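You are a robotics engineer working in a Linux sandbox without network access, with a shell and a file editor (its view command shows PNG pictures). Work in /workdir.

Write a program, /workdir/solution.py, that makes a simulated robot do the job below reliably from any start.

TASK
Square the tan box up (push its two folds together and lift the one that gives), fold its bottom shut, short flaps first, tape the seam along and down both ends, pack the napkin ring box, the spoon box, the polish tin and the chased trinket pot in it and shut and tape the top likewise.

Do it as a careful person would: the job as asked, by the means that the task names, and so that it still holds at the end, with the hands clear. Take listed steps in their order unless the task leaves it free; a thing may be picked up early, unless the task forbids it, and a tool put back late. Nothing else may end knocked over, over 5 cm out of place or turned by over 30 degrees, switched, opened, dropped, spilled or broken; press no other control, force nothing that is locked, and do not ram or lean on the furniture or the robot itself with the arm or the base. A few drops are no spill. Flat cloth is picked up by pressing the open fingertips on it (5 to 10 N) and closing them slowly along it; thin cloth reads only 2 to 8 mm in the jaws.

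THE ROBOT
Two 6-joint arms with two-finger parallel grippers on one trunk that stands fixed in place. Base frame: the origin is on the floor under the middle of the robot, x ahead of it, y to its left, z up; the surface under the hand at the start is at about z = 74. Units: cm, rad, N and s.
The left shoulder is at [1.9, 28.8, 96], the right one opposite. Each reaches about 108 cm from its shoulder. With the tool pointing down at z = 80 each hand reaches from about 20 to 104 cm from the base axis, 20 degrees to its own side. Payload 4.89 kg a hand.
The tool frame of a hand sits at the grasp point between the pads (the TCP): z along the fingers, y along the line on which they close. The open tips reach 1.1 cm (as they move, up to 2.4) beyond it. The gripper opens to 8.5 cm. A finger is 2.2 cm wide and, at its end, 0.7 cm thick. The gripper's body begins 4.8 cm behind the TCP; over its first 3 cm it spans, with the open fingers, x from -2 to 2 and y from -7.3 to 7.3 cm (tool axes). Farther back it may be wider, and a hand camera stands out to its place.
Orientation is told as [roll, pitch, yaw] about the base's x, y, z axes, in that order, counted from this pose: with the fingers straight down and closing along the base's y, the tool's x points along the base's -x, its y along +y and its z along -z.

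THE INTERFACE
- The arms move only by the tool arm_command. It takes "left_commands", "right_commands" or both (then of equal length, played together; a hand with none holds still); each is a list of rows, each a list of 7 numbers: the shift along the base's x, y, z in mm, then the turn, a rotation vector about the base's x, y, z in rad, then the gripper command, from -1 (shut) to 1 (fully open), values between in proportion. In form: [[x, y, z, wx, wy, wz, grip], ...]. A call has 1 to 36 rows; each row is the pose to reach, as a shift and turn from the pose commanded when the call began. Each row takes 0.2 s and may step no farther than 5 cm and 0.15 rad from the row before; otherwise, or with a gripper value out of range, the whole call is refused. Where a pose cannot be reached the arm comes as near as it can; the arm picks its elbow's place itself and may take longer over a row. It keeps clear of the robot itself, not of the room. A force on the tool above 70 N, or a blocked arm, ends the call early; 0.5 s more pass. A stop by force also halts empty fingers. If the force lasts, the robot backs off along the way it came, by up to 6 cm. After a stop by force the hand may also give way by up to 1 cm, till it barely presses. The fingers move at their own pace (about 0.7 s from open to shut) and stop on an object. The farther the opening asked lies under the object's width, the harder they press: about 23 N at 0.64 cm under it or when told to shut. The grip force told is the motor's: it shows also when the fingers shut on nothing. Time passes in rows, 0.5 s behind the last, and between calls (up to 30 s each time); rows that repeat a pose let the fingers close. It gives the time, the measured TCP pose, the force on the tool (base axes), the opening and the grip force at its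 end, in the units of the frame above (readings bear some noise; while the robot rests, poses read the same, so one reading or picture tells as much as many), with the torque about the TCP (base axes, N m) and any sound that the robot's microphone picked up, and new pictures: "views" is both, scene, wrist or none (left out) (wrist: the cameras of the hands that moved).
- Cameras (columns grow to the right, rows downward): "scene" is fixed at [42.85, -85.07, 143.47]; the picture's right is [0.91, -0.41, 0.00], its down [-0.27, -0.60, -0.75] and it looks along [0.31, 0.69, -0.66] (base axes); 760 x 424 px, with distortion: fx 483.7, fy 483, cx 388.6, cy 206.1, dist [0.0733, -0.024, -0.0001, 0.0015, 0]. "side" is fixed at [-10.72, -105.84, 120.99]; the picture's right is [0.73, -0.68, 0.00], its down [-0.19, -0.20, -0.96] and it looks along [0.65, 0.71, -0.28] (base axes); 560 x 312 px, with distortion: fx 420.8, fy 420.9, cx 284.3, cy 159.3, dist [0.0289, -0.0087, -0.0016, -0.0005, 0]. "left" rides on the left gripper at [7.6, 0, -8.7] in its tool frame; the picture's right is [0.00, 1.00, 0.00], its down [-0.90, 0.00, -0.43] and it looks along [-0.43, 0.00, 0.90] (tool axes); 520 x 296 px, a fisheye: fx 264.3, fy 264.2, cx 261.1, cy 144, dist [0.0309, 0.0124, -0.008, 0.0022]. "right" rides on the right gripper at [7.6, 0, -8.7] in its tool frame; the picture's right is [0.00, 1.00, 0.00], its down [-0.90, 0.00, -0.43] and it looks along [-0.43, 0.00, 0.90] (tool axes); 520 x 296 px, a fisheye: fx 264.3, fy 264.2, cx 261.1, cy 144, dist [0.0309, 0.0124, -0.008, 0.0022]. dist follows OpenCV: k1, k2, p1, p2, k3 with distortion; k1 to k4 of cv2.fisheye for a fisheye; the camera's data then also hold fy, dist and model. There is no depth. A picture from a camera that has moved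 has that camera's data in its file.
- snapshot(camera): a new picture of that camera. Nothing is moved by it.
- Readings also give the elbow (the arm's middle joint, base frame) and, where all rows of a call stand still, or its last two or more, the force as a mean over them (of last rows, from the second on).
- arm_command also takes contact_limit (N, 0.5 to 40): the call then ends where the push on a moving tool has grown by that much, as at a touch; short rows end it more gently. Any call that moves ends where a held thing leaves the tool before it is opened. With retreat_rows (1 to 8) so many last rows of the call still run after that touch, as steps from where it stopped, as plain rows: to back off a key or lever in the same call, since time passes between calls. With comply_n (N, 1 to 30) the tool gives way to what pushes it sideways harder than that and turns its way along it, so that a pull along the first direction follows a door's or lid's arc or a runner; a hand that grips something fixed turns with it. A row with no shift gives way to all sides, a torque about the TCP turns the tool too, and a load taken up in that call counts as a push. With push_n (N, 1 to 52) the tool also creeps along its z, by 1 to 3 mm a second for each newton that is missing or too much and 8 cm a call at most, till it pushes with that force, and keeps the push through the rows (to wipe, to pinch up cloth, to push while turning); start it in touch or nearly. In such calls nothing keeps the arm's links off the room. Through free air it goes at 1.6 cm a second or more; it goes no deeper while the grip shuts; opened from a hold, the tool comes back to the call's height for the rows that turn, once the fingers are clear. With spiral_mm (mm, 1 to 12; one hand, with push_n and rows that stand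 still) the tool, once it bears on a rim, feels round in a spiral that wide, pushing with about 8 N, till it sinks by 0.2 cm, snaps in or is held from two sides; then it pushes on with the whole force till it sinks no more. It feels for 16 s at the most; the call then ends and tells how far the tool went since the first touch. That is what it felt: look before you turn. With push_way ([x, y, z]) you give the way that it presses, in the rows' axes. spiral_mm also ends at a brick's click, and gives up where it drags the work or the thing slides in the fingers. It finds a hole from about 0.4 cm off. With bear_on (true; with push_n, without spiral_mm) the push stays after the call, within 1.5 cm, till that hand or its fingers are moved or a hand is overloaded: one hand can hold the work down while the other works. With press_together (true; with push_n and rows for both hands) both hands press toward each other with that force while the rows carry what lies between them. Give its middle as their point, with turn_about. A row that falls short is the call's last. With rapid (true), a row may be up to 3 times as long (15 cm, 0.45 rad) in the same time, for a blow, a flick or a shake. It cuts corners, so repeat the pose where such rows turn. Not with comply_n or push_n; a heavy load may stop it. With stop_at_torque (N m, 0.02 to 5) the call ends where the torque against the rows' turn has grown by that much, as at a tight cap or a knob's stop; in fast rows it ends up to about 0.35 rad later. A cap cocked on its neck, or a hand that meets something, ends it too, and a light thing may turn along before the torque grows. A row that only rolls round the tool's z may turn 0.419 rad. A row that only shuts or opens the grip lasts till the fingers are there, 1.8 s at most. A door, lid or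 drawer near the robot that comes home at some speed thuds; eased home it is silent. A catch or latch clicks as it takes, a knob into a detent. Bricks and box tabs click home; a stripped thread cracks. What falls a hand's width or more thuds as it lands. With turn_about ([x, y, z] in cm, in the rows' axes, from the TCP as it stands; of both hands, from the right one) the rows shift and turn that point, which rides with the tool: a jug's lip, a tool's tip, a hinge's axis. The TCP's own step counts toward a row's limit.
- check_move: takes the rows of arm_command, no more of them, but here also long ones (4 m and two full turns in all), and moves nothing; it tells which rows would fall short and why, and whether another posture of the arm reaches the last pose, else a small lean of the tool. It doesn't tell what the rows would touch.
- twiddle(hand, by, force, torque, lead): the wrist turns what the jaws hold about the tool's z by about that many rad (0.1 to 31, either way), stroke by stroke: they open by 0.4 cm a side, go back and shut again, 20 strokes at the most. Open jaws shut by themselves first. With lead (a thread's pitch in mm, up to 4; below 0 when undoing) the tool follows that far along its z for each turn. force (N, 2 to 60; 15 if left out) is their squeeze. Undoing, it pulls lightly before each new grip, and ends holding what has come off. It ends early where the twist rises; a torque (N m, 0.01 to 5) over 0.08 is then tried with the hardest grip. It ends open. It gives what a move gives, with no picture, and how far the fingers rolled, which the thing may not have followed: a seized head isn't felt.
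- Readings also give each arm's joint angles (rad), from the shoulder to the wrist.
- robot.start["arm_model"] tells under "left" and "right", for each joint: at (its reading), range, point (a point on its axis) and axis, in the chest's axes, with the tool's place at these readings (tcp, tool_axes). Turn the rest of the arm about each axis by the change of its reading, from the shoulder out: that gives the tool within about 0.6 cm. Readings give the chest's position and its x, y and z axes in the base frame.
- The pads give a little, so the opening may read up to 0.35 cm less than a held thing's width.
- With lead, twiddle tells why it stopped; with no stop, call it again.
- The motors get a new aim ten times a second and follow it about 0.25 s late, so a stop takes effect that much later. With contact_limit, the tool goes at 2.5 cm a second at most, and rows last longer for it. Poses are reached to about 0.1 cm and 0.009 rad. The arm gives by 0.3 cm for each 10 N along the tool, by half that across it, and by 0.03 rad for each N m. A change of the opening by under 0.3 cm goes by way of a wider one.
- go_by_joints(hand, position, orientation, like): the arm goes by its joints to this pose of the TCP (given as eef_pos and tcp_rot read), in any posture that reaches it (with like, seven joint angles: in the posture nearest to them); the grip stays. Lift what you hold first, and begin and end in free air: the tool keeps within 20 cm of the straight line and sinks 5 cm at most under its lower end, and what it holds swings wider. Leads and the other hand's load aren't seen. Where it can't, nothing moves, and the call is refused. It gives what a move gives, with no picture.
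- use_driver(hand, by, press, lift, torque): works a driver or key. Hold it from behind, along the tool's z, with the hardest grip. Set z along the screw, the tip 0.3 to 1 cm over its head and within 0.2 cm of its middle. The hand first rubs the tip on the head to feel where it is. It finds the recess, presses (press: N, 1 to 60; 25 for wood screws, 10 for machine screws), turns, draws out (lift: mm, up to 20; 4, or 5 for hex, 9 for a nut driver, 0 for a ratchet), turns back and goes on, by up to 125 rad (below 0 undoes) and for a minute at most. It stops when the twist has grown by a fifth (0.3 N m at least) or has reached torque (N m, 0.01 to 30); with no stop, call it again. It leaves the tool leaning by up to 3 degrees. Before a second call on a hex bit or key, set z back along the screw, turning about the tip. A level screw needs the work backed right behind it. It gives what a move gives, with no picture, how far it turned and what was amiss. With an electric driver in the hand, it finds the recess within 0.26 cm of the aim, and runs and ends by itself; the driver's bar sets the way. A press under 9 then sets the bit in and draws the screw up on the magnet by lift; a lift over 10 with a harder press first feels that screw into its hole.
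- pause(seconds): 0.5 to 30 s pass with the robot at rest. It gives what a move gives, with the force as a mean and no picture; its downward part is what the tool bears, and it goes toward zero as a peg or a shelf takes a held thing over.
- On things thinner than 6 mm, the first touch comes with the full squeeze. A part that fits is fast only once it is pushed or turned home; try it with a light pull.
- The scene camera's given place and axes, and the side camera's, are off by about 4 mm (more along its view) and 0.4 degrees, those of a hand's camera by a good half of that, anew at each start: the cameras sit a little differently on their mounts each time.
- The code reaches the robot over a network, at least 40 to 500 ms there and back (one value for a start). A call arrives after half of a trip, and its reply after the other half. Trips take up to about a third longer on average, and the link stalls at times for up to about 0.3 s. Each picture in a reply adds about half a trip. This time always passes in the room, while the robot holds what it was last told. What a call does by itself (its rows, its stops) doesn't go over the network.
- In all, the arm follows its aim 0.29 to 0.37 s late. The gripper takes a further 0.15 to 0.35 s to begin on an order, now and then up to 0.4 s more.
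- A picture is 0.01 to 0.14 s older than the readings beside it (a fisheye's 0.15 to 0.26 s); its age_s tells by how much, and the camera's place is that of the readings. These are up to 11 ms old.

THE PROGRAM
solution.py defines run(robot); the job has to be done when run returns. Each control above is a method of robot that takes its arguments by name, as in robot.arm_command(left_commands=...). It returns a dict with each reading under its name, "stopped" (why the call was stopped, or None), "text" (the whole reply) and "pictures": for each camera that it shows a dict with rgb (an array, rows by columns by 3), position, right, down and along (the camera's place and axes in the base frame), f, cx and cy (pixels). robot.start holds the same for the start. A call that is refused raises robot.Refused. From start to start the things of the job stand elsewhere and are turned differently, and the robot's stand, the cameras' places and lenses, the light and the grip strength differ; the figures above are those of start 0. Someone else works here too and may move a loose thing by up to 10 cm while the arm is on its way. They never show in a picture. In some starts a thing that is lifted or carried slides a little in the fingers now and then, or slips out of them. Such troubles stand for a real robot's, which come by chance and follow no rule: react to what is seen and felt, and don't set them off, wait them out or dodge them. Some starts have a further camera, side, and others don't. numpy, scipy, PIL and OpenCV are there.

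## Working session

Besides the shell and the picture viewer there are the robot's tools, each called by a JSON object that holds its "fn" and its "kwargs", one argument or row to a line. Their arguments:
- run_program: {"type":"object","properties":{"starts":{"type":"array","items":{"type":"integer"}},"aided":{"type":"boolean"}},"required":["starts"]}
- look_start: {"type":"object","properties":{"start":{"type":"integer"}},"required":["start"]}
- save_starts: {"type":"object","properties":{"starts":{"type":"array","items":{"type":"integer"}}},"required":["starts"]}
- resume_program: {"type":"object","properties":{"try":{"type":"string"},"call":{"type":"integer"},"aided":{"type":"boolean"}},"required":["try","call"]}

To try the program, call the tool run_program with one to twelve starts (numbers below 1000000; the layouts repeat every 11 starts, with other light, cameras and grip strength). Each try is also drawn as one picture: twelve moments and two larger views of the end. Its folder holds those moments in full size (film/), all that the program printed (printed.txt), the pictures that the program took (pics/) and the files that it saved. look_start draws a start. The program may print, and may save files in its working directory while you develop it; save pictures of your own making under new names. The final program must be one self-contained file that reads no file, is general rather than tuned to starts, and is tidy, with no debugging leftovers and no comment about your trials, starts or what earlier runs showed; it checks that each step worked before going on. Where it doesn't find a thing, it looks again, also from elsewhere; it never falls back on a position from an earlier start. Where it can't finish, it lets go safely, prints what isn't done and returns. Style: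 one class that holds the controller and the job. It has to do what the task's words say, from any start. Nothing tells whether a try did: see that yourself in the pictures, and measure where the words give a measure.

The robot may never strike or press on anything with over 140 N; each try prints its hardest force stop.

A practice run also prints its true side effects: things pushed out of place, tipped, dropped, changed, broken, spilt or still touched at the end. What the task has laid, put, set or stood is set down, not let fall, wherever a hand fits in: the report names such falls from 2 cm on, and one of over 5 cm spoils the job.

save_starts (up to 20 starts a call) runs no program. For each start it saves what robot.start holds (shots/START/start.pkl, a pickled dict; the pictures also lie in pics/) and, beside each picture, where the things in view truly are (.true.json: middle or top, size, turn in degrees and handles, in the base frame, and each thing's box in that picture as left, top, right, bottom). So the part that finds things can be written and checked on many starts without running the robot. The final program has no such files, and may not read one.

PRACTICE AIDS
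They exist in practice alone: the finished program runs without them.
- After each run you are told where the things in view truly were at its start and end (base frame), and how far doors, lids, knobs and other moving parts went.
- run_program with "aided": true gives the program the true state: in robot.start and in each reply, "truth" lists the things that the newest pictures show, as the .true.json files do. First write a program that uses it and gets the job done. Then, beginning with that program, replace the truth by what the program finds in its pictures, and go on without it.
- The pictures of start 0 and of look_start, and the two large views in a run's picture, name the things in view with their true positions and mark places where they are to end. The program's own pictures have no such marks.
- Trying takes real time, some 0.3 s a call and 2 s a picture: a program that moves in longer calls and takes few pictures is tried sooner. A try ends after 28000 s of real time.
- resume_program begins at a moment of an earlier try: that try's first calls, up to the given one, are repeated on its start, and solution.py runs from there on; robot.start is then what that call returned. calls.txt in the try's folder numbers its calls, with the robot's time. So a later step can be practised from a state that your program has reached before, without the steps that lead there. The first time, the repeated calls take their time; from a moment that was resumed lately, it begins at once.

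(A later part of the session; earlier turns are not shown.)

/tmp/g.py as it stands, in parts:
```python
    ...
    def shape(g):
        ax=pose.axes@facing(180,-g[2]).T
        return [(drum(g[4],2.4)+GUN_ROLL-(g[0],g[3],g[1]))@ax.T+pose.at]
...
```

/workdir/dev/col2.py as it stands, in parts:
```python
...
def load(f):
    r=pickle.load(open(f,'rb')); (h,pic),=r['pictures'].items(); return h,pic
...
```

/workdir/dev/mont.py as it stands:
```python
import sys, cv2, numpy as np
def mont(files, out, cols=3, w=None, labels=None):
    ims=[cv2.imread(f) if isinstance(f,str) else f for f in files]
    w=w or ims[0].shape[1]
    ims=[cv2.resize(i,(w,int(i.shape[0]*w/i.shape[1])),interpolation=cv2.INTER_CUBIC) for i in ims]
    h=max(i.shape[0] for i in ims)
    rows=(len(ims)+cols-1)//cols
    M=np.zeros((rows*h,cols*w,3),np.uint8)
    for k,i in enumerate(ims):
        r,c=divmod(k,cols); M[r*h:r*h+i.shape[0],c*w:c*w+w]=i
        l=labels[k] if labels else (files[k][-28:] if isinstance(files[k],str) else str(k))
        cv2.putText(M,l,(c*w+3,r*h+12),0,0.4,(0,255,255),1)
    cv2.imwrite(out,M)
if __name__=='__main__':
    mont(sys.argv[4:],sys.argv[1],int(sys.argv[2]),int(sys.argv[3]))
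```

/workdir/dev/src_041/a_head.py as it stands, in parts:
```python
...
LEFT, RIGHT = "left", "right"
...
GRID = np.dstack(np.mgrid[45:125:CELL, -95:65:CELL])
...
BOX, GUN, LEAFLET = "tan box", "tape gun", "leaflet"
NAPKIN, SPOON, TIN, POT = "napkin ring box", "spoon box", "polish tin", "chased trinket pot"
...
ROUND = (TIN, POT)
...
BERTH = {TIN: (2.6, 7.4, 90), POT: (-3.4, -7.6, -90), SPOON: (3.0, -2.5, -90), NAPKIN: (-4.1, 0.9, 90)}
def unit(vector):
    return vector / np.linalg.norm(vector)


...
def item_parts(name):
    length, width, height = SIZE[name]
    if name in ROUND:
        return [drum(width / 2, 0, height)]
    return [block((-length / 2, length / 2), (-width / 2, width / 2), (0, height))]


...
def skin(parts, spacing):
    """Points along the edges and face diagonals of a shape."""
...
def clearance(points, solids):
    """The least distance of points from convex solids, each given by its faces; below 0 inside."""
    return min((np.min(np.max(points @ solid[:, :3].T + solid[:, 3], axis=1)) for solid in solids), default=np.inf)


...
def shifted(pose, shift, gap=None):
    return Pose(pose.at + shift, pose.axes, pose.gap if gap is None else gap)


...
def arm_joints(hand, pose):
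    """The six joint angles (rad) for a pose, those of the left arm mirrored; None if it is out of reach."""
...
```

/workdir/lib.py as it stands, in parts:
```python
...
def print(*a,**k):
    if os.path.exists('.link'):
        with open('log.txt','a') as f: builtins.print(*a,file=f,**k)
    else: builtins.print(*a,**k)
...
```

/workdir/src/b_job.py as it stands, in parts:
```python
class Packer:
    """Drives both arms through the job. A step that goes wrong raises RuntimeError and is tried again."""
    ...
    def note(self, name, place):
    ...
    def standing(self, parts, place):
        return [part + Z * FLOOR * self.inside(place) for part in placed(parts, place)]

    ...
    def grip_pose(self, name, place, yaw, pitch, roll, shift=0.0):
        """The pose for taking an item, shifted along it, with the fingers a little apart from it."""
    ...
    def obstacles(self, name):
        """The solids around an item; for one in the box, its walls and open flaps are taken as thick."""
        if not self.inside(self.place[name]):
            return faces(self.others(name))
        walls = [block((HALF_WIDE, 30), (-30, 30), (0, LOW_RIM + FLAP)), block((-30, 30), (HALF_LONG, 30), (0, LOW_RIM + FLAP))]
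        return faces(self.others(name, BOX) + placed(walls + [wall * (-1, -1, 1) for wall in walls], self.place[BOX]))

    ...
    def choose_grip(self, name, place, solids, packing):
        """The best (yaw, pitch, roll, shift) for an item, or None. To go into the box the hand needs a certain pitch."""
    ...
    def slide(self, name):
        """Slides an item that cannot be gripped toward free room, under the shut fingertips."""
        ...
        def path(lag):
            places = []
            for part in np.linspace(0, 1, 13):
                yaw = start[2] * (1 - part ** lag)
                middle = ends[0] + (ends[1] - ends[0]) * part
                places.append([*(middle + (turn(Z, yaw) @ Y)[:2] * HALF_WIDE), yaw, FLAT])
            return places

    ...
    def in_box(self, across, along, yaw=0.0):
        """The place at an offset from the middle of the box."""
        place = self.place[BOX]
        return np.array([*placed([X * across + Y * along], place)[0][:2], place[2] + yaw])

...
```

```bash
cd /workdir && grep -A32 "left the tool" runs/042_start19/log.txt | cut -c1-170; echo; grep -B4 -A30 "DROPPED" runs/042_start23/log.txt | cut -c1-250
```

```text
269 [652] pack/travel/travel l [ 78.1   1.9 102. ] F[0 2 0] g0.0 heard: thud stopped in row 14 (left hand): the held thing left the tool; the commanded pose is now the me
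!!! TROUBLE the chased trinket pot slipped out of the fingers
270 [656] back_off/travel/travel l [ 51.9  16.  118.9] F[ 1 -1  0] g8.5 r [ 52.  -42.1 119.1] F[-1  1  0] g8.5
271 [659] take_stock/find_box/travel/travel l [ 61.4  10.9 117.5] F[0 0 0] g8.5 r [ 61.3 -25.5 117.4] F[0 0 0] g8.5
   SEE tan box [74.27 -7.19 -0.25  0.    7.84  7.57  4.99  2.56] c=0.92 TRUE [74.   -7.25 79.7 ] 0.0 backT=1.1 frontT=0.6 leftT=1.4 leftW=90.1 rightW=90.1
274 [663] take_stock/find_item/look_into_box/travel/travel l [ 74.   -6.4 102.3] F[0 0 0] g8.5
   SEE polish tin [76.71  0.71  0.  ] c=0.94 TRUE [76.5, 0.5, 76.2] 156.0 180
   SEE chased trinket pot [76.51  0.58  0.  ] c=0.00 TRUE [84.6, 9.7, 75.9] -6.0 0
276 [667] take_stock/find_item/travel/travel l [ 52.2  15.6 119.2] F[0 0 0] g8.5
   SEE chased trinket pot [84.32  9.66  0.  ] c=0.90 TRUE [84.6, 9.7, 75.9] -6.0 0
=== step 14 pack the chased trinket pot (call 277) 18:54:14
278 [672] pack/pick/travel/travel l [82.6 12.4 85.5] F[ 1  0 -1] g7.5
   SEE chased trinket pot [84.85  9.68  0.  ] c=0.80 TRUE [84.6, 9.7, 75.9] -6.0 0
280 [673] pack/pick l [83.9 11.7 81.9] F[-1  1  0] g7.5
281 [676] pack/pick l [84.6 10.4 77.1] F[0 0 1] g7.5
282 [678] pack/pick l [84.6 10.4 77.1] F[0 0 1] g5.3
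283 [679] pack/pick l [84.5 10.3 79. ] F[-1 -1 -1] g5.3
284 [684] pack/travel/travel l [ 74.2 -14.   98.2] F[ 0 -1  1] g5.3
286 [693] pack l [ 72.1 -14.6  82.1] F[0 0 0] g5.3
287 [697] pack/set_down l [ 72.1 -14.5  78.4] F[-1 -1  1] g5.3 stopped in row 18 (left hand): the force on the tool changed by as much as was asked; the commanded pose no
288 [699] pack/set_down l [ 72.1 -14.5  78.4] F[0 0 0] g6.3
289 [703] pack l [ 74.3 -14.4  84.8] F[0 1 0] g6.3
290 [706] pack l [ 74.3 -14.4  98.3] F[ 0 -1  0] g0.0
291 [708] pack/find_item/look_into_box/travel/travel l [ 74.2  -6.8 102.4] F[0 1 0] g8.5
   SEE polish tin [76.7   0.69  0.  ] c=0.94 TRUE [76.6, 0.5, 76.2] 156.0 180
   SEE chased trinket pot [ 71.5  -14.27   0.  ] c=0.95 TRUE [71.2, -15.1, 76.6] -38.0 0
293 [712] pack/find_box/travel/travel l [ 61.4  11.2 117.4] F[-1  0  0] g8.5 r [ 61.5 -25.5 117.6] F[0 0 0] g8.5
   SEE tan box [74.37 -7.16 -0.52  0.    8.29  7.19  4.17  3.09] c=0.93 TRUE [74.05 -7.25 79.7 ] 0.0 backT=1.1 frontT=-1.5 leftT=1.4 leftW=90.1 rightW=90.1
=== step 15 pack the spoon box (call 295) 18:55:10
296 [716] pack/pick/travel/travel l [77.5 27.5 85.8] F[ 0  0 -1] g6.4
   SEE spoon box [ 75.99  28.21 161.37] c=0.91 TRUE [75.9, 28.0, 75.3] 161.0 0
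298 [717] pack/pick l [76.9 28.  82.3] F[0 0 0] g6.4
299 [720] pack/pick l [76.1 28.2 77.2] F[0 0 0] g6.4

217 [603] pack/pick l [69.2 22.6 78.9] F[ 0  0 -2] g5.3
218 [607] pack/travel l [ 73.5 -11.2 101.8] F[-1  0  0] g5.3
219 [610] pack/travel l [ 73.5 -11.2 101.8] F[0 0 0] g7.1 heard: thud
220 [613] pack/travel l [ 73.5 -11.2 101.8] F[0 0 0] g0.0
!!! DROPPED chased trinket pot
!!! TROUBLE the chased trinket pot slipped out of the fingers
221 [615] back_off l [ 73.5 -11.2 105.8] F[0 0 1] g0.0
222 [619] back_off/travel/travel l [ 52.   16.  119.1] F[-1 -1  0] g8.5 r [ 51.9 -41.9 119.1] F[-1  0  0] g8.5
223 [622] take_stock/find_box/travel/travel l [ 61.2  11.2 117.5] F[0 0 0] g8.5 r [ 61.2 -25.1 117.6] F[0 1 0] g8.5
   SEE tan box [73.98 -6.91 -0.73  0.    3.79  0.09  1.79  1.07] c=0.96 TRUE [73.95 -6.95 79.7 ] 0.0 backT=0.9 leftW=89.7 rightW=89.7
226 [628] take_stock/find_item/look_into_box/travel/travel l [ 74.   -6.1 102.5] F[0 0 0] g8.5
   SEE polish tin [75.99  0.27  0.  ] c=0.79 TRUE [76.1, 0.3, 76.2] -89.0 0
   SEE chased trinket pot [ 73.27 -11.06   0.  ] c=0.96 TRUE [73.5, -11.0, 76.6] -153.0 0
=== step 14 pack the chased trinket pot (call 227) 18:52:54
228 [631] pack/park/pick/travel/travel l [ 73.2 -11.2  98.1] F[0 0 0] g6.7
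   SEE chased trinket pot [ 73.28 -11.05   0.  ] c=0.92 TRUE [73.5, -11.0, 76.6] -153.0 0
231 [642] pack/park/pick l [ 73.5 -11.1  77.8] F[0 0 0] g6.7
232 [644] pack/park/pick l [ 73.5 -11.1  77.8] F[0 0 0] g5.4
233 [646] pack/park/pick l [ 73.5 -11.1  79.6] F[ 0  0 -1] g5.4
234 [654] pack/park/put_aside/travel/travel l [70.1 17.9 80.1] F[-1  0  0] g5.4
235 [657] pack/park/put_aside/set_down l [70.2 17.9 77.1] F[ 0 -1  1] g5.4 stopped in row 15 (left hand): the force on the tool changed by as much as was asked; the commanded pose now lies on the row's line, as far along as t
236 [660] pack/park/put_aside/set_down l [70.1 18.  77.1] F[0 0 0] g6.4
237 [662] pack/park/put_aside l [70.8 17.9 86.1] F[0 0 0] g6.4
238 [667] pack/pick/travel/travel l [66.4 18.8 85.4] F[0 0 0] g7.4
   SEE chased trinket pot [70.36 17.94  0.  ] c=0.82 TRUE [70.1, 18.1, 75.9] -153.0 0
240 [669] pack/pick l [68.1 18.4 82.2] F[-1  1  0] g7.4
241 [672] pack/pick l [70.3 18.2 77.1] F[ 0 -1  0] g7.4
242 [675] pack/pick l [70.2 18.2 77.1] F[0 0 0] g5.3
243 [676] pack/pick l [70.3 18.2 79.1] F[1 0 0] g5.3
244 [682] pack/travel/travel l [ 74.2 -14.   98.2] F[0 0 0] g5.3
246 [692] pack l [ 71.6 -14.1  82.1] F[ 0  0 -1] g5.3
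247 [696] pack/set_down l [ 71.6 -14.   78.4] F[-1  0  0] g5.3 stopped in row 18 (left hand): the force on the tool changed by as much as was asked; the commanded pose now lies on the row's line, as far along as t
248 [698] pack/set_down l [ 71.6 -14.   78.4] F[0 0 0] g6.3
249 [703] pack l [ 73.9 -14.2  84.8] F[ 0 -1  0] g6.3
250 [706] pack l [ 73.8 -14.3  98.2] F[0 0 0] g0.0
```

```bash
cd /workdir && f(){ grep -m1 -B$3 -A$4 "$2" runs/042_start$1/log.txt | sed 's/travel\/travel/travel/' | cut -c1-${5:-200}; echo; }; f 23 "out of reach" 4 9 330; f 21 "GUN" 5 14; f 15 GUN 4 10; f 12 GUN 4 16 300
```

```text
276 [772] pack/pick l [92.4 26.9 83.5] F[0 0 0] g6.8
277 [775] pack/pick l [92.1 26.2 78.3] F[1 1 0] g6.8
278 [778] pack/pick l [92.1 26.2 78.4] F[0 0 0] g4.7
279 [779] pack/pick l [92.1 26.2 80.3] F[ 1  1 -2] g4.7
280 [782] pack/travel l [91.9 26.3 99.8] F[ 1  0 -1] g4.7 left hand out of reach, approached as far as the arm can: row 7 (row 7: joint 3 at its end (1 is at the shoulder); short by 2.2 cm and 0.0 rad)
!!! TROUBLE a pose is out of reach
281 [783] back_off l [ 91.8  26.4 100.7] F[-1  0  0] g4.7 left hand out of reach, approached as far as the arm can: row 2 (row 2: joint 3 at its end (1 is at the shoulder); short by 1.1 cm and 0.0 rad)
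282 [785] back_off l [ 91.7  26.5 101.4] F[ 0  0 -1] g4.7 left hand out of reach, approached as far as the arm can: row 2 (row 2: joint 3 at its end (1 is at the shoulder); short by 0.9 cm and 0.0 rad)
283 [786] back_off l [ 91.5  26.6 102.2] F[ 0  0 -1] g4.7 left hand out of reach, approached as far as the arm can: row 2 (row 2: joint 3 at its end (1 is at the shoulder); short by 0.9 cm and 0.0 rad)
284 [790] back_off/put_aside/travel l [92.1 26.1 81.3] F[-1  0 -1] g4.7
285 [794] back_off/put_aside/set_down l [92.2 26.2 78.4] F[1 0 1] g4.7 stopped in row 15 (left hand): the force on the tool changed by as much as was asked; the commanded pose now lies on the row's line, as far along as t
286 [796] back_off/put_aside/set_down l [92.1 26.2 78.4] F[0 0 0] g5.6
287 [798] back_off/put_aside l [92.6 27.4 87.2] F[ 1  0 -1] g5.6
288 [804] back_off/travel l [ 51.9  16.  118.9] F[0 0 0] g8.5 r [ 51.9 -42.  119. ] F[-1  1  1] g8.5

   GRIP [ 3.88 -0.    1.21 44.  ] [-0.11 -0.01 -0.09] [ 9.27  1.75 -0.12] True
100 [268] tape/lay_tape/carry/carry_gun r [ 75.8 -47.4  99.9] F[ 0  0 -4] g2.2
101 [270] tape/lay_tape/carry r [ 75.8 -47.5  99.9] F[ 0  0 -1] g8.0
102 [273] tape/lay_tape/carry r [ 72.1 -52.6 106.1] F[0 0 0] g8.0
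103 [275] tape/lay_tape/carry r [ 72.  -52.6 106.1] F[0 0 0] g0.0
!!! GUN drop
!!! TROUBLE the tape gun slipped out of the fingers
104 [277] back_off l [64.9 -4.  96.4] F[ 0 -1  3] g6.5
105 [279] back_off r [ 70.2 -54.8 108.9] F[0 1 0] g0.0
106 [280] back_off/travel l [65.1 -4.  98.5] F[1 0 0] g6.5 r [ 70.3 -54.8 108.8] F[ 0  0 -1] g0.0 stopped in row 3 (left hand): the held thing left the tool; the commanded pose is now the measured one
107 [282] back_off l [ 62.7  -2.2 101.4] F[0 0 0] g8.5
108 [286] back_off/travel l [ 51.7  16.  119.1] F[ 0  0 -1] g8.5 r [ 52.  -42.  119.4] F[0 1 0] g8.5
109 [289] take_stock/find_box/travel l [ 60.8   7.6 117.6] F[0 0 0] g8.5 r [ 60.8 -29.  117.7] F[0 0 0] g8.5
   SEE tan box [72.93 -9.81 52.21 -0.95 88.   88.   53.12 54.48] c=0.93 TRUE [ 72.7 -10.   87.1] 54.0 backB=53.3 frontB=53.3 leftB=91.2 leftW=87.5 rightB=89.1 rightW=87.5
112 [294] take_stock/find_gun/travel r [ 51.9 -42.2 119. ] F[0 0 0] g8.5
   SEE tape gun [ 82.54 -43.05 124.86] c=0.84 
=== step 9 tape the bottom (call 113) 18:44:10
114 [297] tape/lay_tape/travel l [ 66.2  -4.9 101.8] F[0 1 0] g6.5
115 [300] tape/lay_tape l [66.3 -4.8 95.3] F[ 1 -2 10] g6.6
116 [301] tape/lay_tape/press l [66.3 -4.8 94.8] F[ 0  0 11] g6.6

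   GRIP [ 4.23 -0.08  1.01 44.  ] [-0.32 -0.01  0.01] [8.96 1.71 0.04] True
108 [268] tape/lay_tape/carry/carry_gun r [ 75.3 -47.3  99.4] F[ 0  0 -4] g2.2
109 [270] tape/lay_tape/carry r [ 75.3 -47.3  99.4] F[ 0  0 -1] g3.0
110 [272] tape/lay_tape/carry r [ 75.2 -47.4  99.4] F[0 0 0] g0.0
!!! GUN slide
!!! TROUBLE the tape gun slipped out of the fingers
112 [275] back_off l [64.4 -4.  97.5] F[1 0 0] g6.5
113 [277] back_off r [ 73.4 -49.6 102.1] F[ 0 -1  0] g0.0
114 [281] back_off/travel l [ 52.   16.1 119. ] F[ 0 -1  0] g8.5 r [ 52.  -41.8 119.1] F[0 0 1] g8.5
115 [284] take_stock/find_box/travel l [ 60.4   7.6 117.5] F[0 0 0] g8.5 r [ 60.4 -28.9 117.4] F[0 0 0] g8.5
   SEE tan box [71.04 -9.78 47.65 -2.15 88.   88.   55.67 52.85] c=0.91 TRUE [70.95 -9.95 87.1 ] 50.0 backB=53.3 frontB=53.4 frontT=1.1 leftB=94.2 leftW=87.4 rightB=88.8 rightW=87.4
118 [287] take_stock/find_gun/travel r [ 51.8 -42.2 119.2] F[0 0 0] g8.5
   SEE tape gun [  69.62   -3.14 -121.11] c=0.00 
120 [290] take_stock/find_gun/travel r [ 60.  -57.7 114.1] F[0 0 0] g8.5
   SEE tape gun [  70.29   -4.03 -115.  ] c=0.00 TRUE [84.2, -32.7, 77.2] -178.0 90

167 [388] tape/return_gun/put_gun_back/carry/carry_gun r [ 76.3 -47.4  99.7] F[-1  0 -4] g2.2
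168 [390] tape/return_gun/put_gun_back/carry r [ 76.2 -47.5  99.7] F[ 0  0 -1] g8.1
169 [392] tape/return_gun/put_gun_back/carry r [ 72.  -52.4 106. ] F[0 0 0] g8.1
170 [395] tape/return_gun/put_gun_back/carry r [ 72.  -52.4 106. ] F[0 0 0] g0.0
!!! GUN drop
171 [396] tape/back_off l [ 79.6  -1.3 100.8] F[0 0 0] g0.0
172 [400] tape/back_off/travel l [ 52.   16.1 119.1] F[0 1 0] g8.5 r [ 52.  -42.  119.2] F[-1  0  0] g8.5
173 [403] tape/take_stock/find_box/travel l [ 61.9   7.9 117.6] F[0 0 0] g8.5 r [ 62.  -28.6 117.5] F[0 1 0] g8.5
   SEE tan box [ 74.8  -10.26  50.01   0.    90.    90.    90.    90.  ] c=0.94 TRUE [ 74.7 -10.3  87.1] 51.0 backB=90.4 frontB=90.3 leftB=91.2 leftW=90.5 rightB=91 rightW=90.5
176 [406] tape/take_stock/find_gun/travel r [ 51.8 -42.1 119.1] F[0 0 0] g8.5
   SEE tape gun [ 85.9  -32.79 160.93] c=0.79 
178 [410] tape/return_gun/take_gun/travel r [ 77.1 -31.9  93.6] F[0 1 1] g7.1 right hand out of reach, approached as far as the arm can: row 13 (row 13: joint 3 at its end (1 is at the shoulder); short by 3.4 cm and 0.0 rad)
179 [411] tape/back_off r [ 77.1 -32.   93.7] F[0 0 0] g7.1 right hand out of reach, approached as far as the arm can: row 1 (row 1: joint 3 at its end (1 is at the shoulder); short by 0.7 cm and 0.0 rad)
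180 [412] tape/back_off r [ 77.2 -32.1  94. ] F[0 0 0] g7.1 right hand out of reach, approached as far as the arm can: row 1 (row 1: joint 3 at its end (1 is at the shoulder); short by 0.9 cm and 0.0 rad)
181 [413] tape/back_off r [ 77.2 -32.1  94.1] F[0 1 0] g7.1 right hand out of reach, approached as far as the arm can: row 1 (row 1: joint 3 at its end (1 is at the shoulder); short by 0.8 cm and 0.0 rad)
!!! TROUBLE a pose is out of reach
182 [414] back_off r [ 77.3 -32.2  94.2] F[ 0  0 -1] g7.1 right hand out of reach, approached as far as the arm can: row 1 (row 1: joint 3 at its end (1 is at the shoulder); short by 0.9 cm and 0.0 rad)
183 [414] back_off r [ 77.3 -32.2  94.3] F[0 0 0] g7.1 right hand out of reach, approached as far as the arm can: row 1 (row 1: joint 3 at its end (1 is at the shoulder); short by 0.7 cm and 0.0 rad)
184 [415] back_off r [ 77.3 -32.3  94.5] F[ 0 -1  0] g7.1 right hand out of reach, approached as far as the arm can: row 1 (row 1: joint 3 at its end (1 is at the shoulder); short by 0.9 cm and 0.0 rad)
185 [416] back_off r [ 77.4 -32.3  94.6] F[0 0 0] g7.1 right hand out of reach, approached as far as the arm can: row 1 (row 1: joint 3 at its end (1 is at the shoulder); short by 0.7 cm and 0.0 rad)
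186 [417] give_up/back_off r [ 77.4 -32.4  94.7] F[1 0 0] g7.1 right hand out of reach, approached as far as the arm can: row 1 (row 1: joint 3 at its end (1 is at the shoulder); short by 0.9 cm and 0.0 rad)
```

```bash
cd /workdir && f(){ grep -m1 -B$3 -A$4 "$2" runs/042_start$1/log.txt | sed 's/travel\/travel/travel/' | cut -c1-${5:-130}; echo; }; f 17 DROPPED 0 26 | grep -v "tan box\|back_off"; f 14 "DROPPED pol" 0 32| grep -v "tan box\|back_off";  f 14 "DROPPED cha" 0 24| grep -v "tan box\|back_off"; for r in 11 13 16 20; do echo $r; sed -n '/DROPPED/,$p' runs/042_start$r/log.txt | grep SEE | grep -v "tan box" | tail -5; done
```

```text
!!! DROPPED chased trinket pot
!!! TROUBLE the chased trinket pot slipped out of the fingers
232 [521] take_stock/find_box/travel l [ 60.   15.4 117.6] F[0 0 0] g8.5 r [ 59.8 -21.  117.3] F[0 0 0] g8.5
235 [524] take_stock/find_item/look_into_box/travel l [ 73.   -2.3 102.5] F[0 0 0] g8.5
   SEE polish tin [74.6   4.98  0.  ] c=0.75 TRUE [75.0, 4.7, 76.2] 123.0 0
   SEE chased trinket pot [74.07 -8.21  0.  ] c=0.16 TRUE [68.0, 13.3, 75.9] -47.0 180
237 [528] take_stock/find_item/travel l [ 51.7  16.  118.9] F[0 1 0] g8.5
   SEE chased trinket pot [67.3 13.   0. ] c=0.86 TRUE [68.0, 13.3, 75.9] -47.0 180
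=== step 14 pack the chased trinket pot (call 238) 18:50:52
239 [532] pack/pick/travel l [65.5 15.6 85.7] F[0 0 0] g7.4
   SEE chased trinket pot [49.31 12.88  0.  ] c=0.00 TRUE [68.0, 13.3, 75.9] -47.0 180
241 [536] pack/pick/find_item/look_into_box/travel l [ 72.8  -2.2 102.4] F[0 0 1] g8.5
   SEE polish tin [74.6   4.95  0.  ] c=0.75 TRUE [75.0, 4.7, 76.2] 123.0 0
   SEE chased trinket pot [74.29 -8.17  0.  ] c=0.21 TRUE [68.0, 13.3, 75.9] -47.0 180
243 [540] pack/pick/find_item/travel l [ 51.9  16.1 118.8] F[0 0 0] g8.5
   SEE chased trinket pot [67.31 12.95  0.  ] c=0.84 TRUE [68.0, 13.3, 75.9] -47.0 180
245 [544] pack/pick/travel l [65.6 16.  85.6] F[0 0 0] g7.5
   SEE chased trinket pot [50.91 14.09  0.  ] c=0.00 TRUE [68.0, 13.3, 75.9] -47.0 180
247 [547] pack/pick/find_item/look_into_box/travel l [ 72.8  -2.5 102.3] F[0 0 0] g8.5
   SEE polish tin [74.6   4.98  0.  ] c=0.74 TRUE [75.0, 4.7, 76.2] 123.0 0
   SEE chased trinket pot [75.04 -8.62  0.  ] c=0.14 TRUE [68.0, 13.3, 75.9] -47.0 180
249 [551] pack/pick/find_item/travel l [ 51.8  16.1 119.1] F[0 0 0] g8.5
   SEE chased trinket pot [67.13 12.74  0.  ] c=0.86 TRUE [68.0, 13.3, 75.9] -47.0 180
251 [555] pack/pick/travel l [65.4 15.8 85.6] F[0 0 0] g7.4

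!!! DROPPED polish tin
!!! TROUBLE the polish tin slipped out of the fingers
206 [491] take_stock/find_box/travel l [ 61.2  11.4 117.5] F[0 0 0] g8.5 r [ 61.3 -25.3 117.6] F[0 0 0] g8.5
209 [494] take_stock/find_item/look_into_box/travel l [ 74.   -6.4 102.4] F[0 0 1] g8.5
   SEE polish tin [ 45. -95.   0.] c=0.00 TRUE [75.2, 42.3, 76.6] -51.0 84
211 [499] take_stock/find_item/travel l [ 51.9  15.9 119.2] F[0 0 0] g8.5
   SEE polish tin [76.13 42.9   0.  ] c=0.96 TRUE [75.2, 42.3, 76.6] -51.0 84
=== step 13 pack the polish tin (call 212) 18:51:09
213 [503] pack/pick/travel l [72.8 42.2 85.4] F[0 0 0] g7.4
   SEE polish tin [76.24 42.6   0.  ] c=0.84 TRUE [75.2, 42.3, 76.6] -51.0 84
215 [504] pack/pick l [74.  42.1 82. ] F[ 0  0 -1] g7.4
216 [507] pack/pick l [75.9 42.4 76.8] F[ 0  0 -1] g7.4
217 [509] pack/pick l [75.8 42.4 76.8] F[0 0 0] g5.8
218 [511] pack/pick l [75.9 42.4 78.8] F[0 0 0] g5.8
219 [516] pack/travel l [74.   0.1 98. ] F[-1  0  0] g5.8
221 [525] pack l [75.9 -0.1 81.8] F[-1  0  0] g5.8
222 [530] pack/set_down l [75.9 -0.1 77.7] F[0 0 2] g5.8 stopped in row 19 (left hand): the force on the tool changed by as much a
223 [531] pack/set_down l [75.9 -0.1 77.7] F[0 0 0] g6.9
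224 [535] pack l [74.1  0.  84.6] F[1 0 0] g6.9
225 [538] pack l [74.2  0.1 98.2] F[0 0 1] g0.0
226 [544] pack/find_item/look_into_box/travel l [ 74.2  -6.4 102.4] F[0 0 0] g8.5
   SEE polish tin [75.4  -2.11  0.  ] c=0.71 TRUE [75.6, -1.8, 77.4] -5.0 84
228 [547] pack/find_box/travel l [ 61.1  11.3 117.4] F[0 0 0] g8.5 r [ 61.3 -25.4 117.5] F[0 0 0] g8.5
=== step 14 pack the chased trinket pot (call 230) 18:51:58
231 [552] pack/pick/travel l [65.1 20.4 85.5] F[0 0 0] g7.4
   SEE chased trinket pot [68.35 20.74  0.  ] c=0.85 TRUE [68.4, 20.8, 75.9] -155.0 0
233 [553] pack/pick l [66.2 20.8 82. ] F[ 0  0 -1] g7.4
234 [556] pack/pick l [68.1 21.  77. ] F[-1  0  0] g7.4
235 [558] pack/pick l [68.1 20.9 77. ] F[0 0 0] g5.3

!!! DROPPED chased trinket pot
!!! TROUBLE the chased trinket pot slipped out of the fingers
242 [576] take_stock/find_box/travel l [ 61.5  11.4 117.6] F[ 0 -1  0] g8.5 r [ 61.3 -25.2 117.4] F[0 0 0] g8.5
245 [580] take_stock/find_item/look_into_box/travel l [ 74.1  -6.5 102.4] F[0 0 1] g8.5
   SEE polish tin [75.37 -2.12  0.  ] c=0.71 TRUE [75.6, -1.8, 77.4] -5.0 84
   SEE chased trinket pot [ 75.31 -13.69   0.  ] c=0.19 TRUE [77.8, 22.7, 75.9] -57.0 180
247 [584] take_stock/find_item/travel l [ 52.   16.  119.1] F[0 0 0] g8.5
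   SEE chased trinket pot [ 49.38 -39.74   0.  ] c=0.00 TRUE [77.8, 22.7, 75.9] -57.0 180
249 [587] take_stock/find_item/travel l [ 60.   34.1 114.1] F[0 1 0] g8.5
   SEE chased trinket pot [ 57.43 -16.01   0.  ] c=0.18 TRUE [77.8, 22.7, 75.9] -57.0 180
251 [590] take_stock/find_item/travel l [ 45.7  -2.1 122.1] F[0 0 0] g8.5
   SEE chased trinket pot [77.85 22.45  0.  ] c=0.95 TRUE [77.8, 22.7, 75.9] -57.0 180
=== step 14 pack the chased trinket pot (call 252) 18:52:42
253 [595] pack/park/pick/travel l [71.8 26.1 83.6] F[0 0 0] g7.4
   SEE chased trinket pot [104.95  49.65   0.  ] c=0.26 TRUE [77.8, 22.7, 75.9] -57.0 180
255 [600] pack/park/pick/find_item/look_into_box/travel l [ 73.8  -6.3 102.1] F[0 0 1] g8.5
   SEE polish tin [75.38 -2.1   0.  ] c=0.70 TRUE [75.6, -1.8, 77.4] -5.0 84
   SEE chased trinket pot [ 75.95 -13.12   0.  ] c=0.21 TRUE [77.8, 22.7, 75.9] -57.0 180
257 [604] pack/park/pick/find_item/travel l [ 52.2  15.8 119.1] F[0 0 0] g8.5
   SEE chased trinket pot [ 96.01 -82.35   0.  ] c=0.39 TRUE [77.8, 22.7, 75.9] -57.0 180
259 [607] pack/park/pick/find_item/travel l [ 59.9  34.1 114. ] F[0 1 0] g8.5
   SEE chased trinket pot [123.49 -79.26   0.  ] c=0.43 TRUE [77.8, 22.7, 75.9] -57.0 180

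11
   SEE napkin ring box [63.75 21.69 68.18] c=0.88 TRUE [63.8, 21.8, 76.2] 68.0 0
   SEE polish tin [75.48  1.26  0.  ] c=0.92 TRUE [75.6, 0.9, 76.2] 176.0 0
   SEE chased trinket pot [ 70.39 -13.93   0.  ] c=0.94 TRUE [70.4, -14.6, 76.6] -114.0 0
   SEE spoon box [76.05 -9.69 92.06] c=0.68 TRUE [76.1, -9.9, 76.0] -91.0 3
   SEE napkin ring box [69.89 -4.99 82.44] c=0.84 TRUE [69.9, -5.3, 76.8] -98.0 177
13
   SEE polish tin [ 75.91 -15.2    0.  ] c=0.62 TRUE [75.4, -14.8, 77.3] 66.0 84
16
   SEE polish tin [77.11  1.36  0.  ] c=0.76 TRUE [76.9, 1.2, 76.3] 79.0 1
   SEE chased trinket pot [ 68.09 -13.55   0.  ] c=0.79 TRUE [67.5, -14.1, 77.5] 80.0 87
20
   SEE spoon box [ 61.08 -11.46 179.95] c=0.40 TRUE [68.8, -6.3, 78.6] -97.0 67
   SEE spoon box [ 45. -95.   0.] c=0.00 TRUE [68.8, -6.3, 78.6] -97.0 67
   SEE polish tin [75.13  1.08  0.  ] c=0.84 TRUE [75.6, 1.0, 76.2] 176.0 0
   SEE chased trinket pot [68.66 -2.65  0.  ] c=0.64 TRUE [70.4, -14.9, 76.6] 102.0 0
   SEE spoon box [66.65 -7.02 74.25] c=0.45 TRUE [68.8, -6.3, 78.6] -97.0 67
```

```bash
cd /workdir && l(){ ls runs/042_start$1/v*_$2.png | tail -$3 | head -1; }; python3 dev/mont.py /tmp/m.png 3 600 runs/042_start17/v240_left.png runs/042_start17/v238_left.png runs/042_start14/v254_left.png runs/042_start14/v248_left.png runs/042_start14/v214_left.png runs/042_start14/v227_left.png $(python3 - <<'E'
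import glob,pickle
for r in (11,13,16,20):
    fs=[f for f in sorted(glob.glob(f'/workdir/runs/042_start{r}/v*.pkl')) if 'look_into' in pickle.load(open(f,'rb'))['where']]
    print(fs[-1][:-3]+'png')
E
) runs/042_start15/v119_right.png runs/042_start12/v177_right.png
```

```text
(no output)
```

View /tmp/m.png

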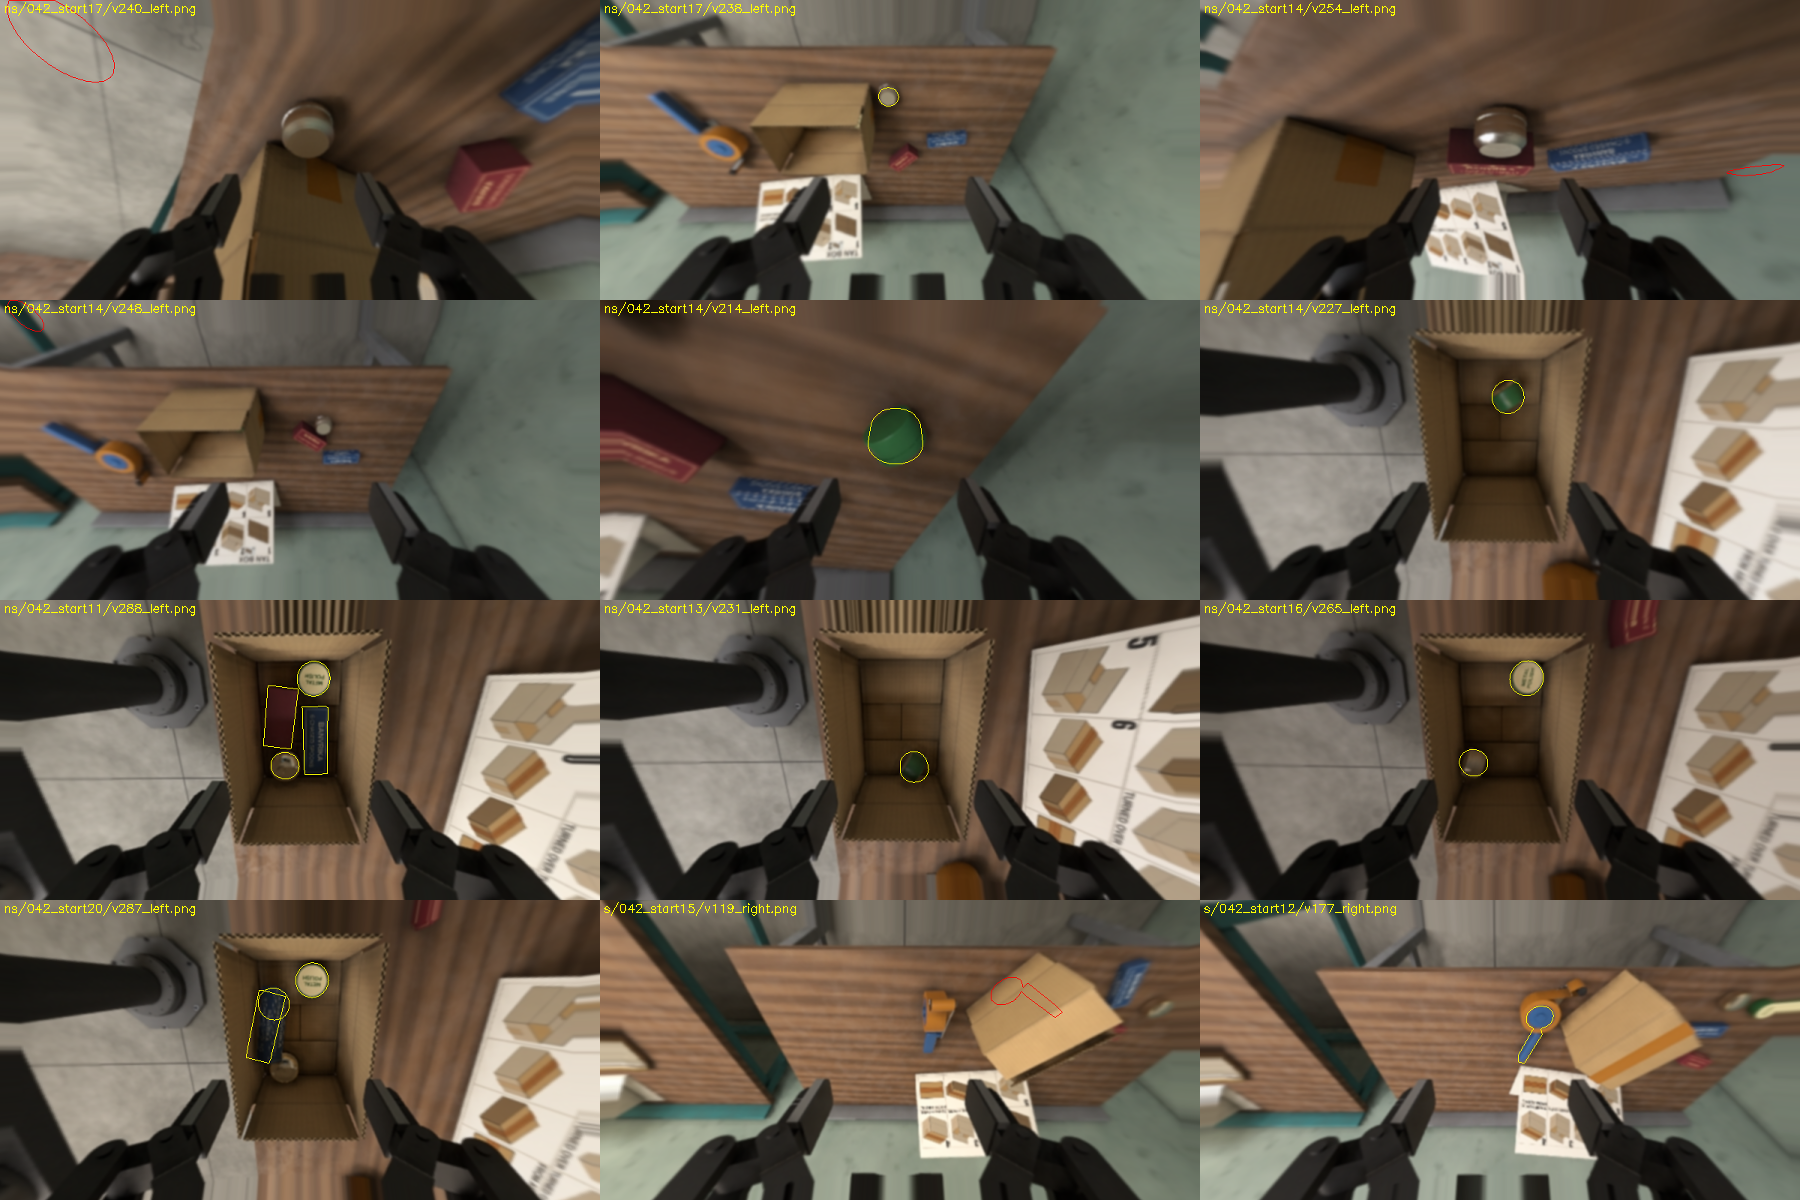

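```bash
cd /workdir && python3 - <<'E'
import pickle,glob,cv2,numpy as np
ims=[]
for f in sorted(glob.glob('runs/042_start15/v*.pkl'))[-12:]:
    p=pickle.load(open(f,'rb'))
    for t in p['r'].get('truth') or []:
        if 'gun' in t['name']: T=t
print(T)
for n in ('v119','v121','v123'):
    im=cv2.imread(f'runs/042_start15/{n}_right.png'); ims.append(cv2.resize(im[60:260,380:580],None,fx=3,fy=3,interpolation=cv2.INTER_CUBIC))
fs=sorted(glob.glob('runs/042_start15/film/*')); print(fs[-4:])
e=cv2.imread([f for f in fs if 'scene' in f or True][-3]); print(e.shape)
cv2.imwrite('/tmp/m.png',np.vstack([np.hstack(ims[:2]),cv2.resize(e,(1200,int(e.shape[0]*1200/e.shape[1])))]))
E
```

```text
{'name': 'blue tape gun', 'centre': [74.8, -32.9, 78.9], 'size': [30.7, 12.5, 5.8], 'yaw': -178.0, 'tilt': 90, 'foot_top_z': [67.6, 90.3], 'handles': [[84.2, -32.7, 77.2]]}
['runs/042_start15/film/08_204s.png', 'runs/042_start15/film/09_242s.png', 'runs/042_start15/film/10_303s.png', 'runs/042_start15/film/11_343s.png']
(400, 640, 3)
```

View /tmp/m.png

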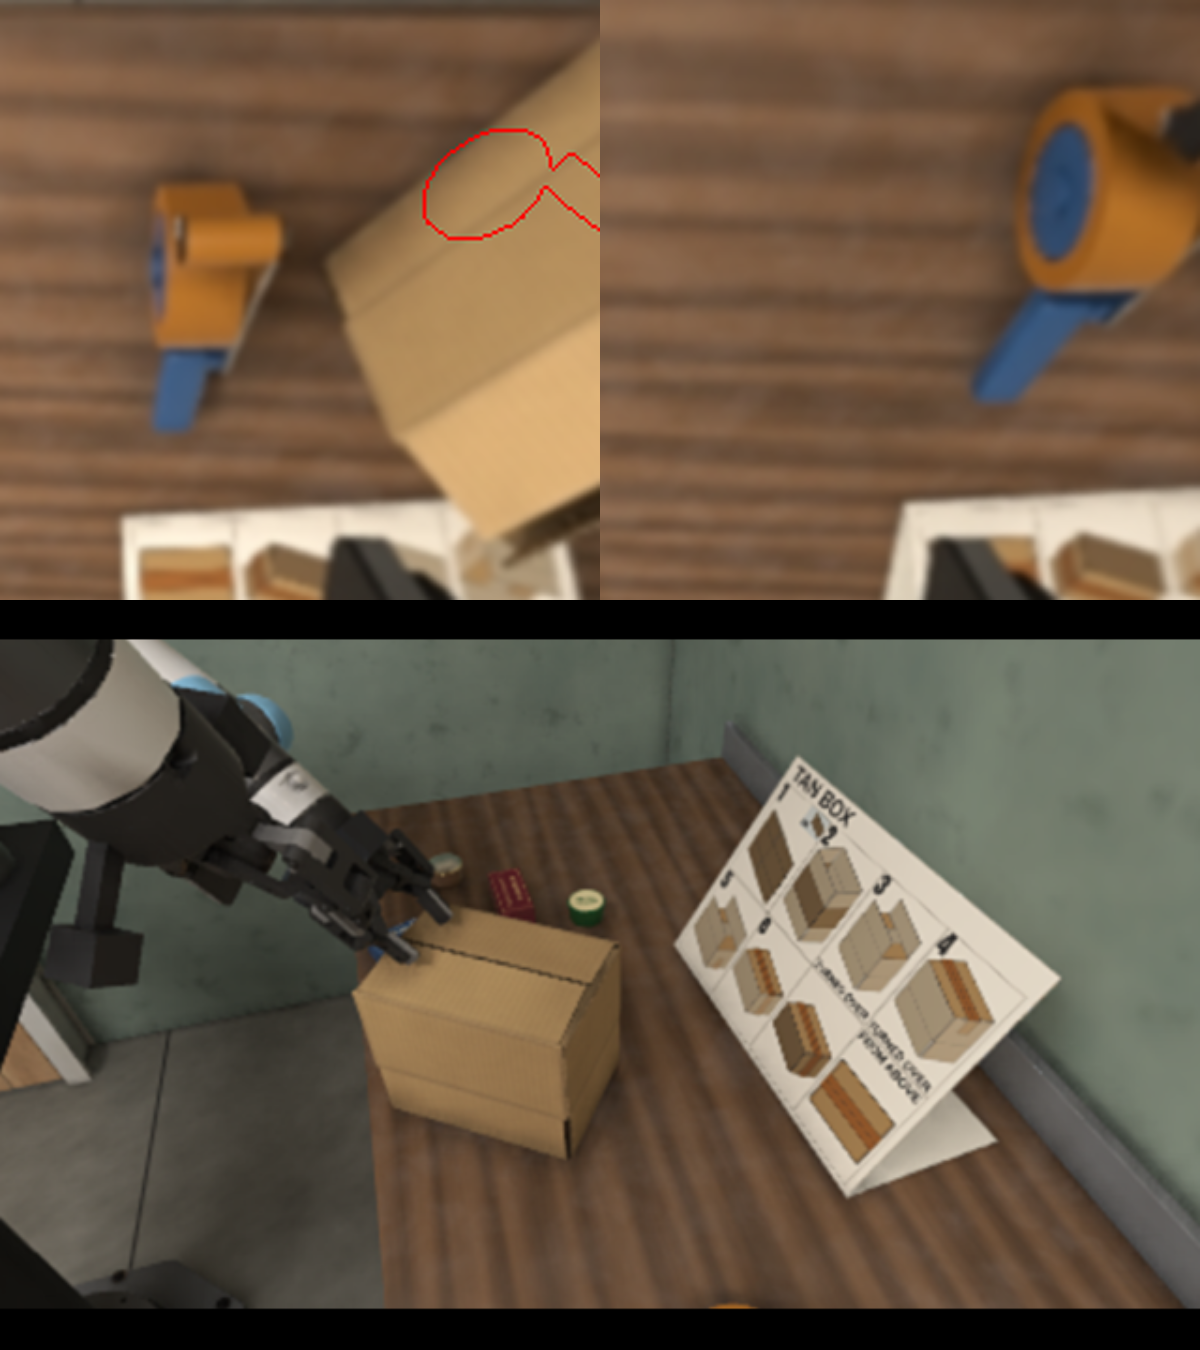

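```bash
cd /workdir && cat > dev/cover.py <<'E'
import sys,time; sys.path.insert(0,'/workdir/dev')
from off import *
class Stop(Exception): pass
def mk(run='042_start13',step=13):
    j=Packer.__new__(Packer); j.__dict__.update(pickle.load(open(f'/workdir/runs/{run}/state{step}.pkl','rb'))[1])
    def travel(*a,**k): raise Stop
    j.travel=travel; return j
def how(j,name,place):
    j.note(name,place); sol=j.obstacles(name)
    if clearance(j.standing([skin(item_parts(name),2.)],place)[0],sol)<-0.05: return ' '
    if j.choose_grip(name,j.place[name],sol,False): return 'g'
    try: j.slide(name)
    except Stop: return 's'
    except RuntimeError: return 'X'
if __name__=='__main__':
    j=mk(); t=time.time()
    for name in BERTH:
        print(name)
        for ac in (4.7,2.4,0,-2.4,-4.7):
            print('  |  '.join(''.join(how(j,name,j.in_box(ac,al,yaw)) for al in ((8.2,5,2,-2,-5,-8.2) if name in ROUND else (4.6,0,-4.6))) for yaw in ([0] if name in ROUND else (90,65,115))),flush=True)
        j.note(name,j.in_box(*BERTH[name])); j.packed.append(name); print(time.time()-t)
E
timeout 560 python3 dev/cover.py
```

```text
polish tin
XXXXXX
sgggss
gggggg
Xggggs
XXXXXX
132.4550337791443
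chased trinket pot
  XXXX
  ggss
  gggg
 ggggs
XXXXXX
235.6803240776062
spoon box
  s  |       |     
  g  |       |    g
     |       |   g 
g    |       |  g  
s    |       |     
248.6705720424652
napkin ring box
     |       |     
     |       |     
     |       |     
s    |       |     
X    |       |     
257.90289855003357
```

```bash
cd /workdir && python3 - <<'E'
import sys; sys.path.insert(0,'dev')
from cover import *
j=mk('042_start23',16); p=j.place[NAPKIN]; print(p)
g=j.choose_grip(NAPKIN,p,j.obstacles(NAPKIN),True); pose=j.grip_pose(NAPKIN,p,*g); print(g,arm_joints(LEFT,pose))
hi=shifted(pose,Z*24); inw=unit(np.array([6,42,hi.at[2]])-hi.at)
for b in range(0,20,4): print(b,arm_joints(LEFT,shifted(hi,inw*b)))
for r in range(11,22):
    j=mk(f'042_start{r}',1); t=j.table; ys=GRID[0,t[56]>0,1]; xs=GRID[t[:,int((j.bench[1]-42+95)*2)]>0,0,0]
    print(r,j.bench,'y',ys.min(),ys.max(),'x',xs.min(),xs.max(),'leaflet',j.place.get(LEAFLET),'gun',j.place[GUN])
E
```

```text
[92.   26.   71.11]
(0, -8, 0, 0) [-0.01  1.17  0.66  1.78  1.44  1.23]
0 None
4 [-0.02  0.93  0.5   1.38  1.44  1.22]
8 [-0.03  0.78  0.79  1.51  1.44  1.21]
12 [-0.04  0.65  0.99  1.6   1.44  1.2 ]
16 [-0.05  0.54  1.17  1.66  1.44  1.19]
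11 [73. -7.  0.] y -95.0 40.0 x 56.0 124.5 leaflet [115.78 -19.68  -1.38] gun [ 81.39 -71.63  20.05]
12 [74. -7.  0.] y -90.0 49.5 x 60.5 124.5 leaflet [111.63 -15.81 -12.39] gun [ 76.89 -60.68   3.2 ]
13 [73. -7.  0.] y -90.5 49.5 x 56.0 124.5 leaflet [107.86 -13.87   6.86] gun [ 74.36 -50.31   2.53]
14 [74. -7.  0.] y -85.0 54.5 x 60.5 124.5 leaflet [118.15 -15.78   2.6 ] gun [ 81.66 -56.23  36.88]
15 [73. -7.  0.] y -85.0 54.5 x 56.0 124.5 leaflet [111.4  -14.19   3.65] gun [ 73.52 -55.82  15.31]
16 [73. -7.  0.] y -95.0 45.5 x 56.0 124.5 leaflet [116.29 -16.42   0.04] gun [ 78.5  -56.6   18.73]
17 [73.   -2.73  0.  ] y -85.0 53.0 x 55.5 124.5 leaflet [113.74 -18.75   7.66] gun [ 72.83 -45.35  15.32]
18 [73.   -5.75  0.  ] y -80.5 59.5 x 56.0 124.5 leaflet [114.43 -10.25  -0.63] gun [ 69.99 -47.09   9.34]
19 [74. -7.  0.] y -95.0 39.5 x 61.0 124.5 leaflet [107.02 -34.37  -0.17] gun [ 75.74 -69.38  -1.49]
20 [73.5 -7.   0. ] y -90.5 48.5 x 60.5 124.5 leaflet [119.18 -20.29  -0.93] gun [ 75.28 -56.87  10.05]
21 [73.5 -7.   0. ] y -80.5 59.0 x 60.0 124.5 leaflet [121.94 -17.01  -5.94] gun [ 74.85 -53.28  24.4 ]
```

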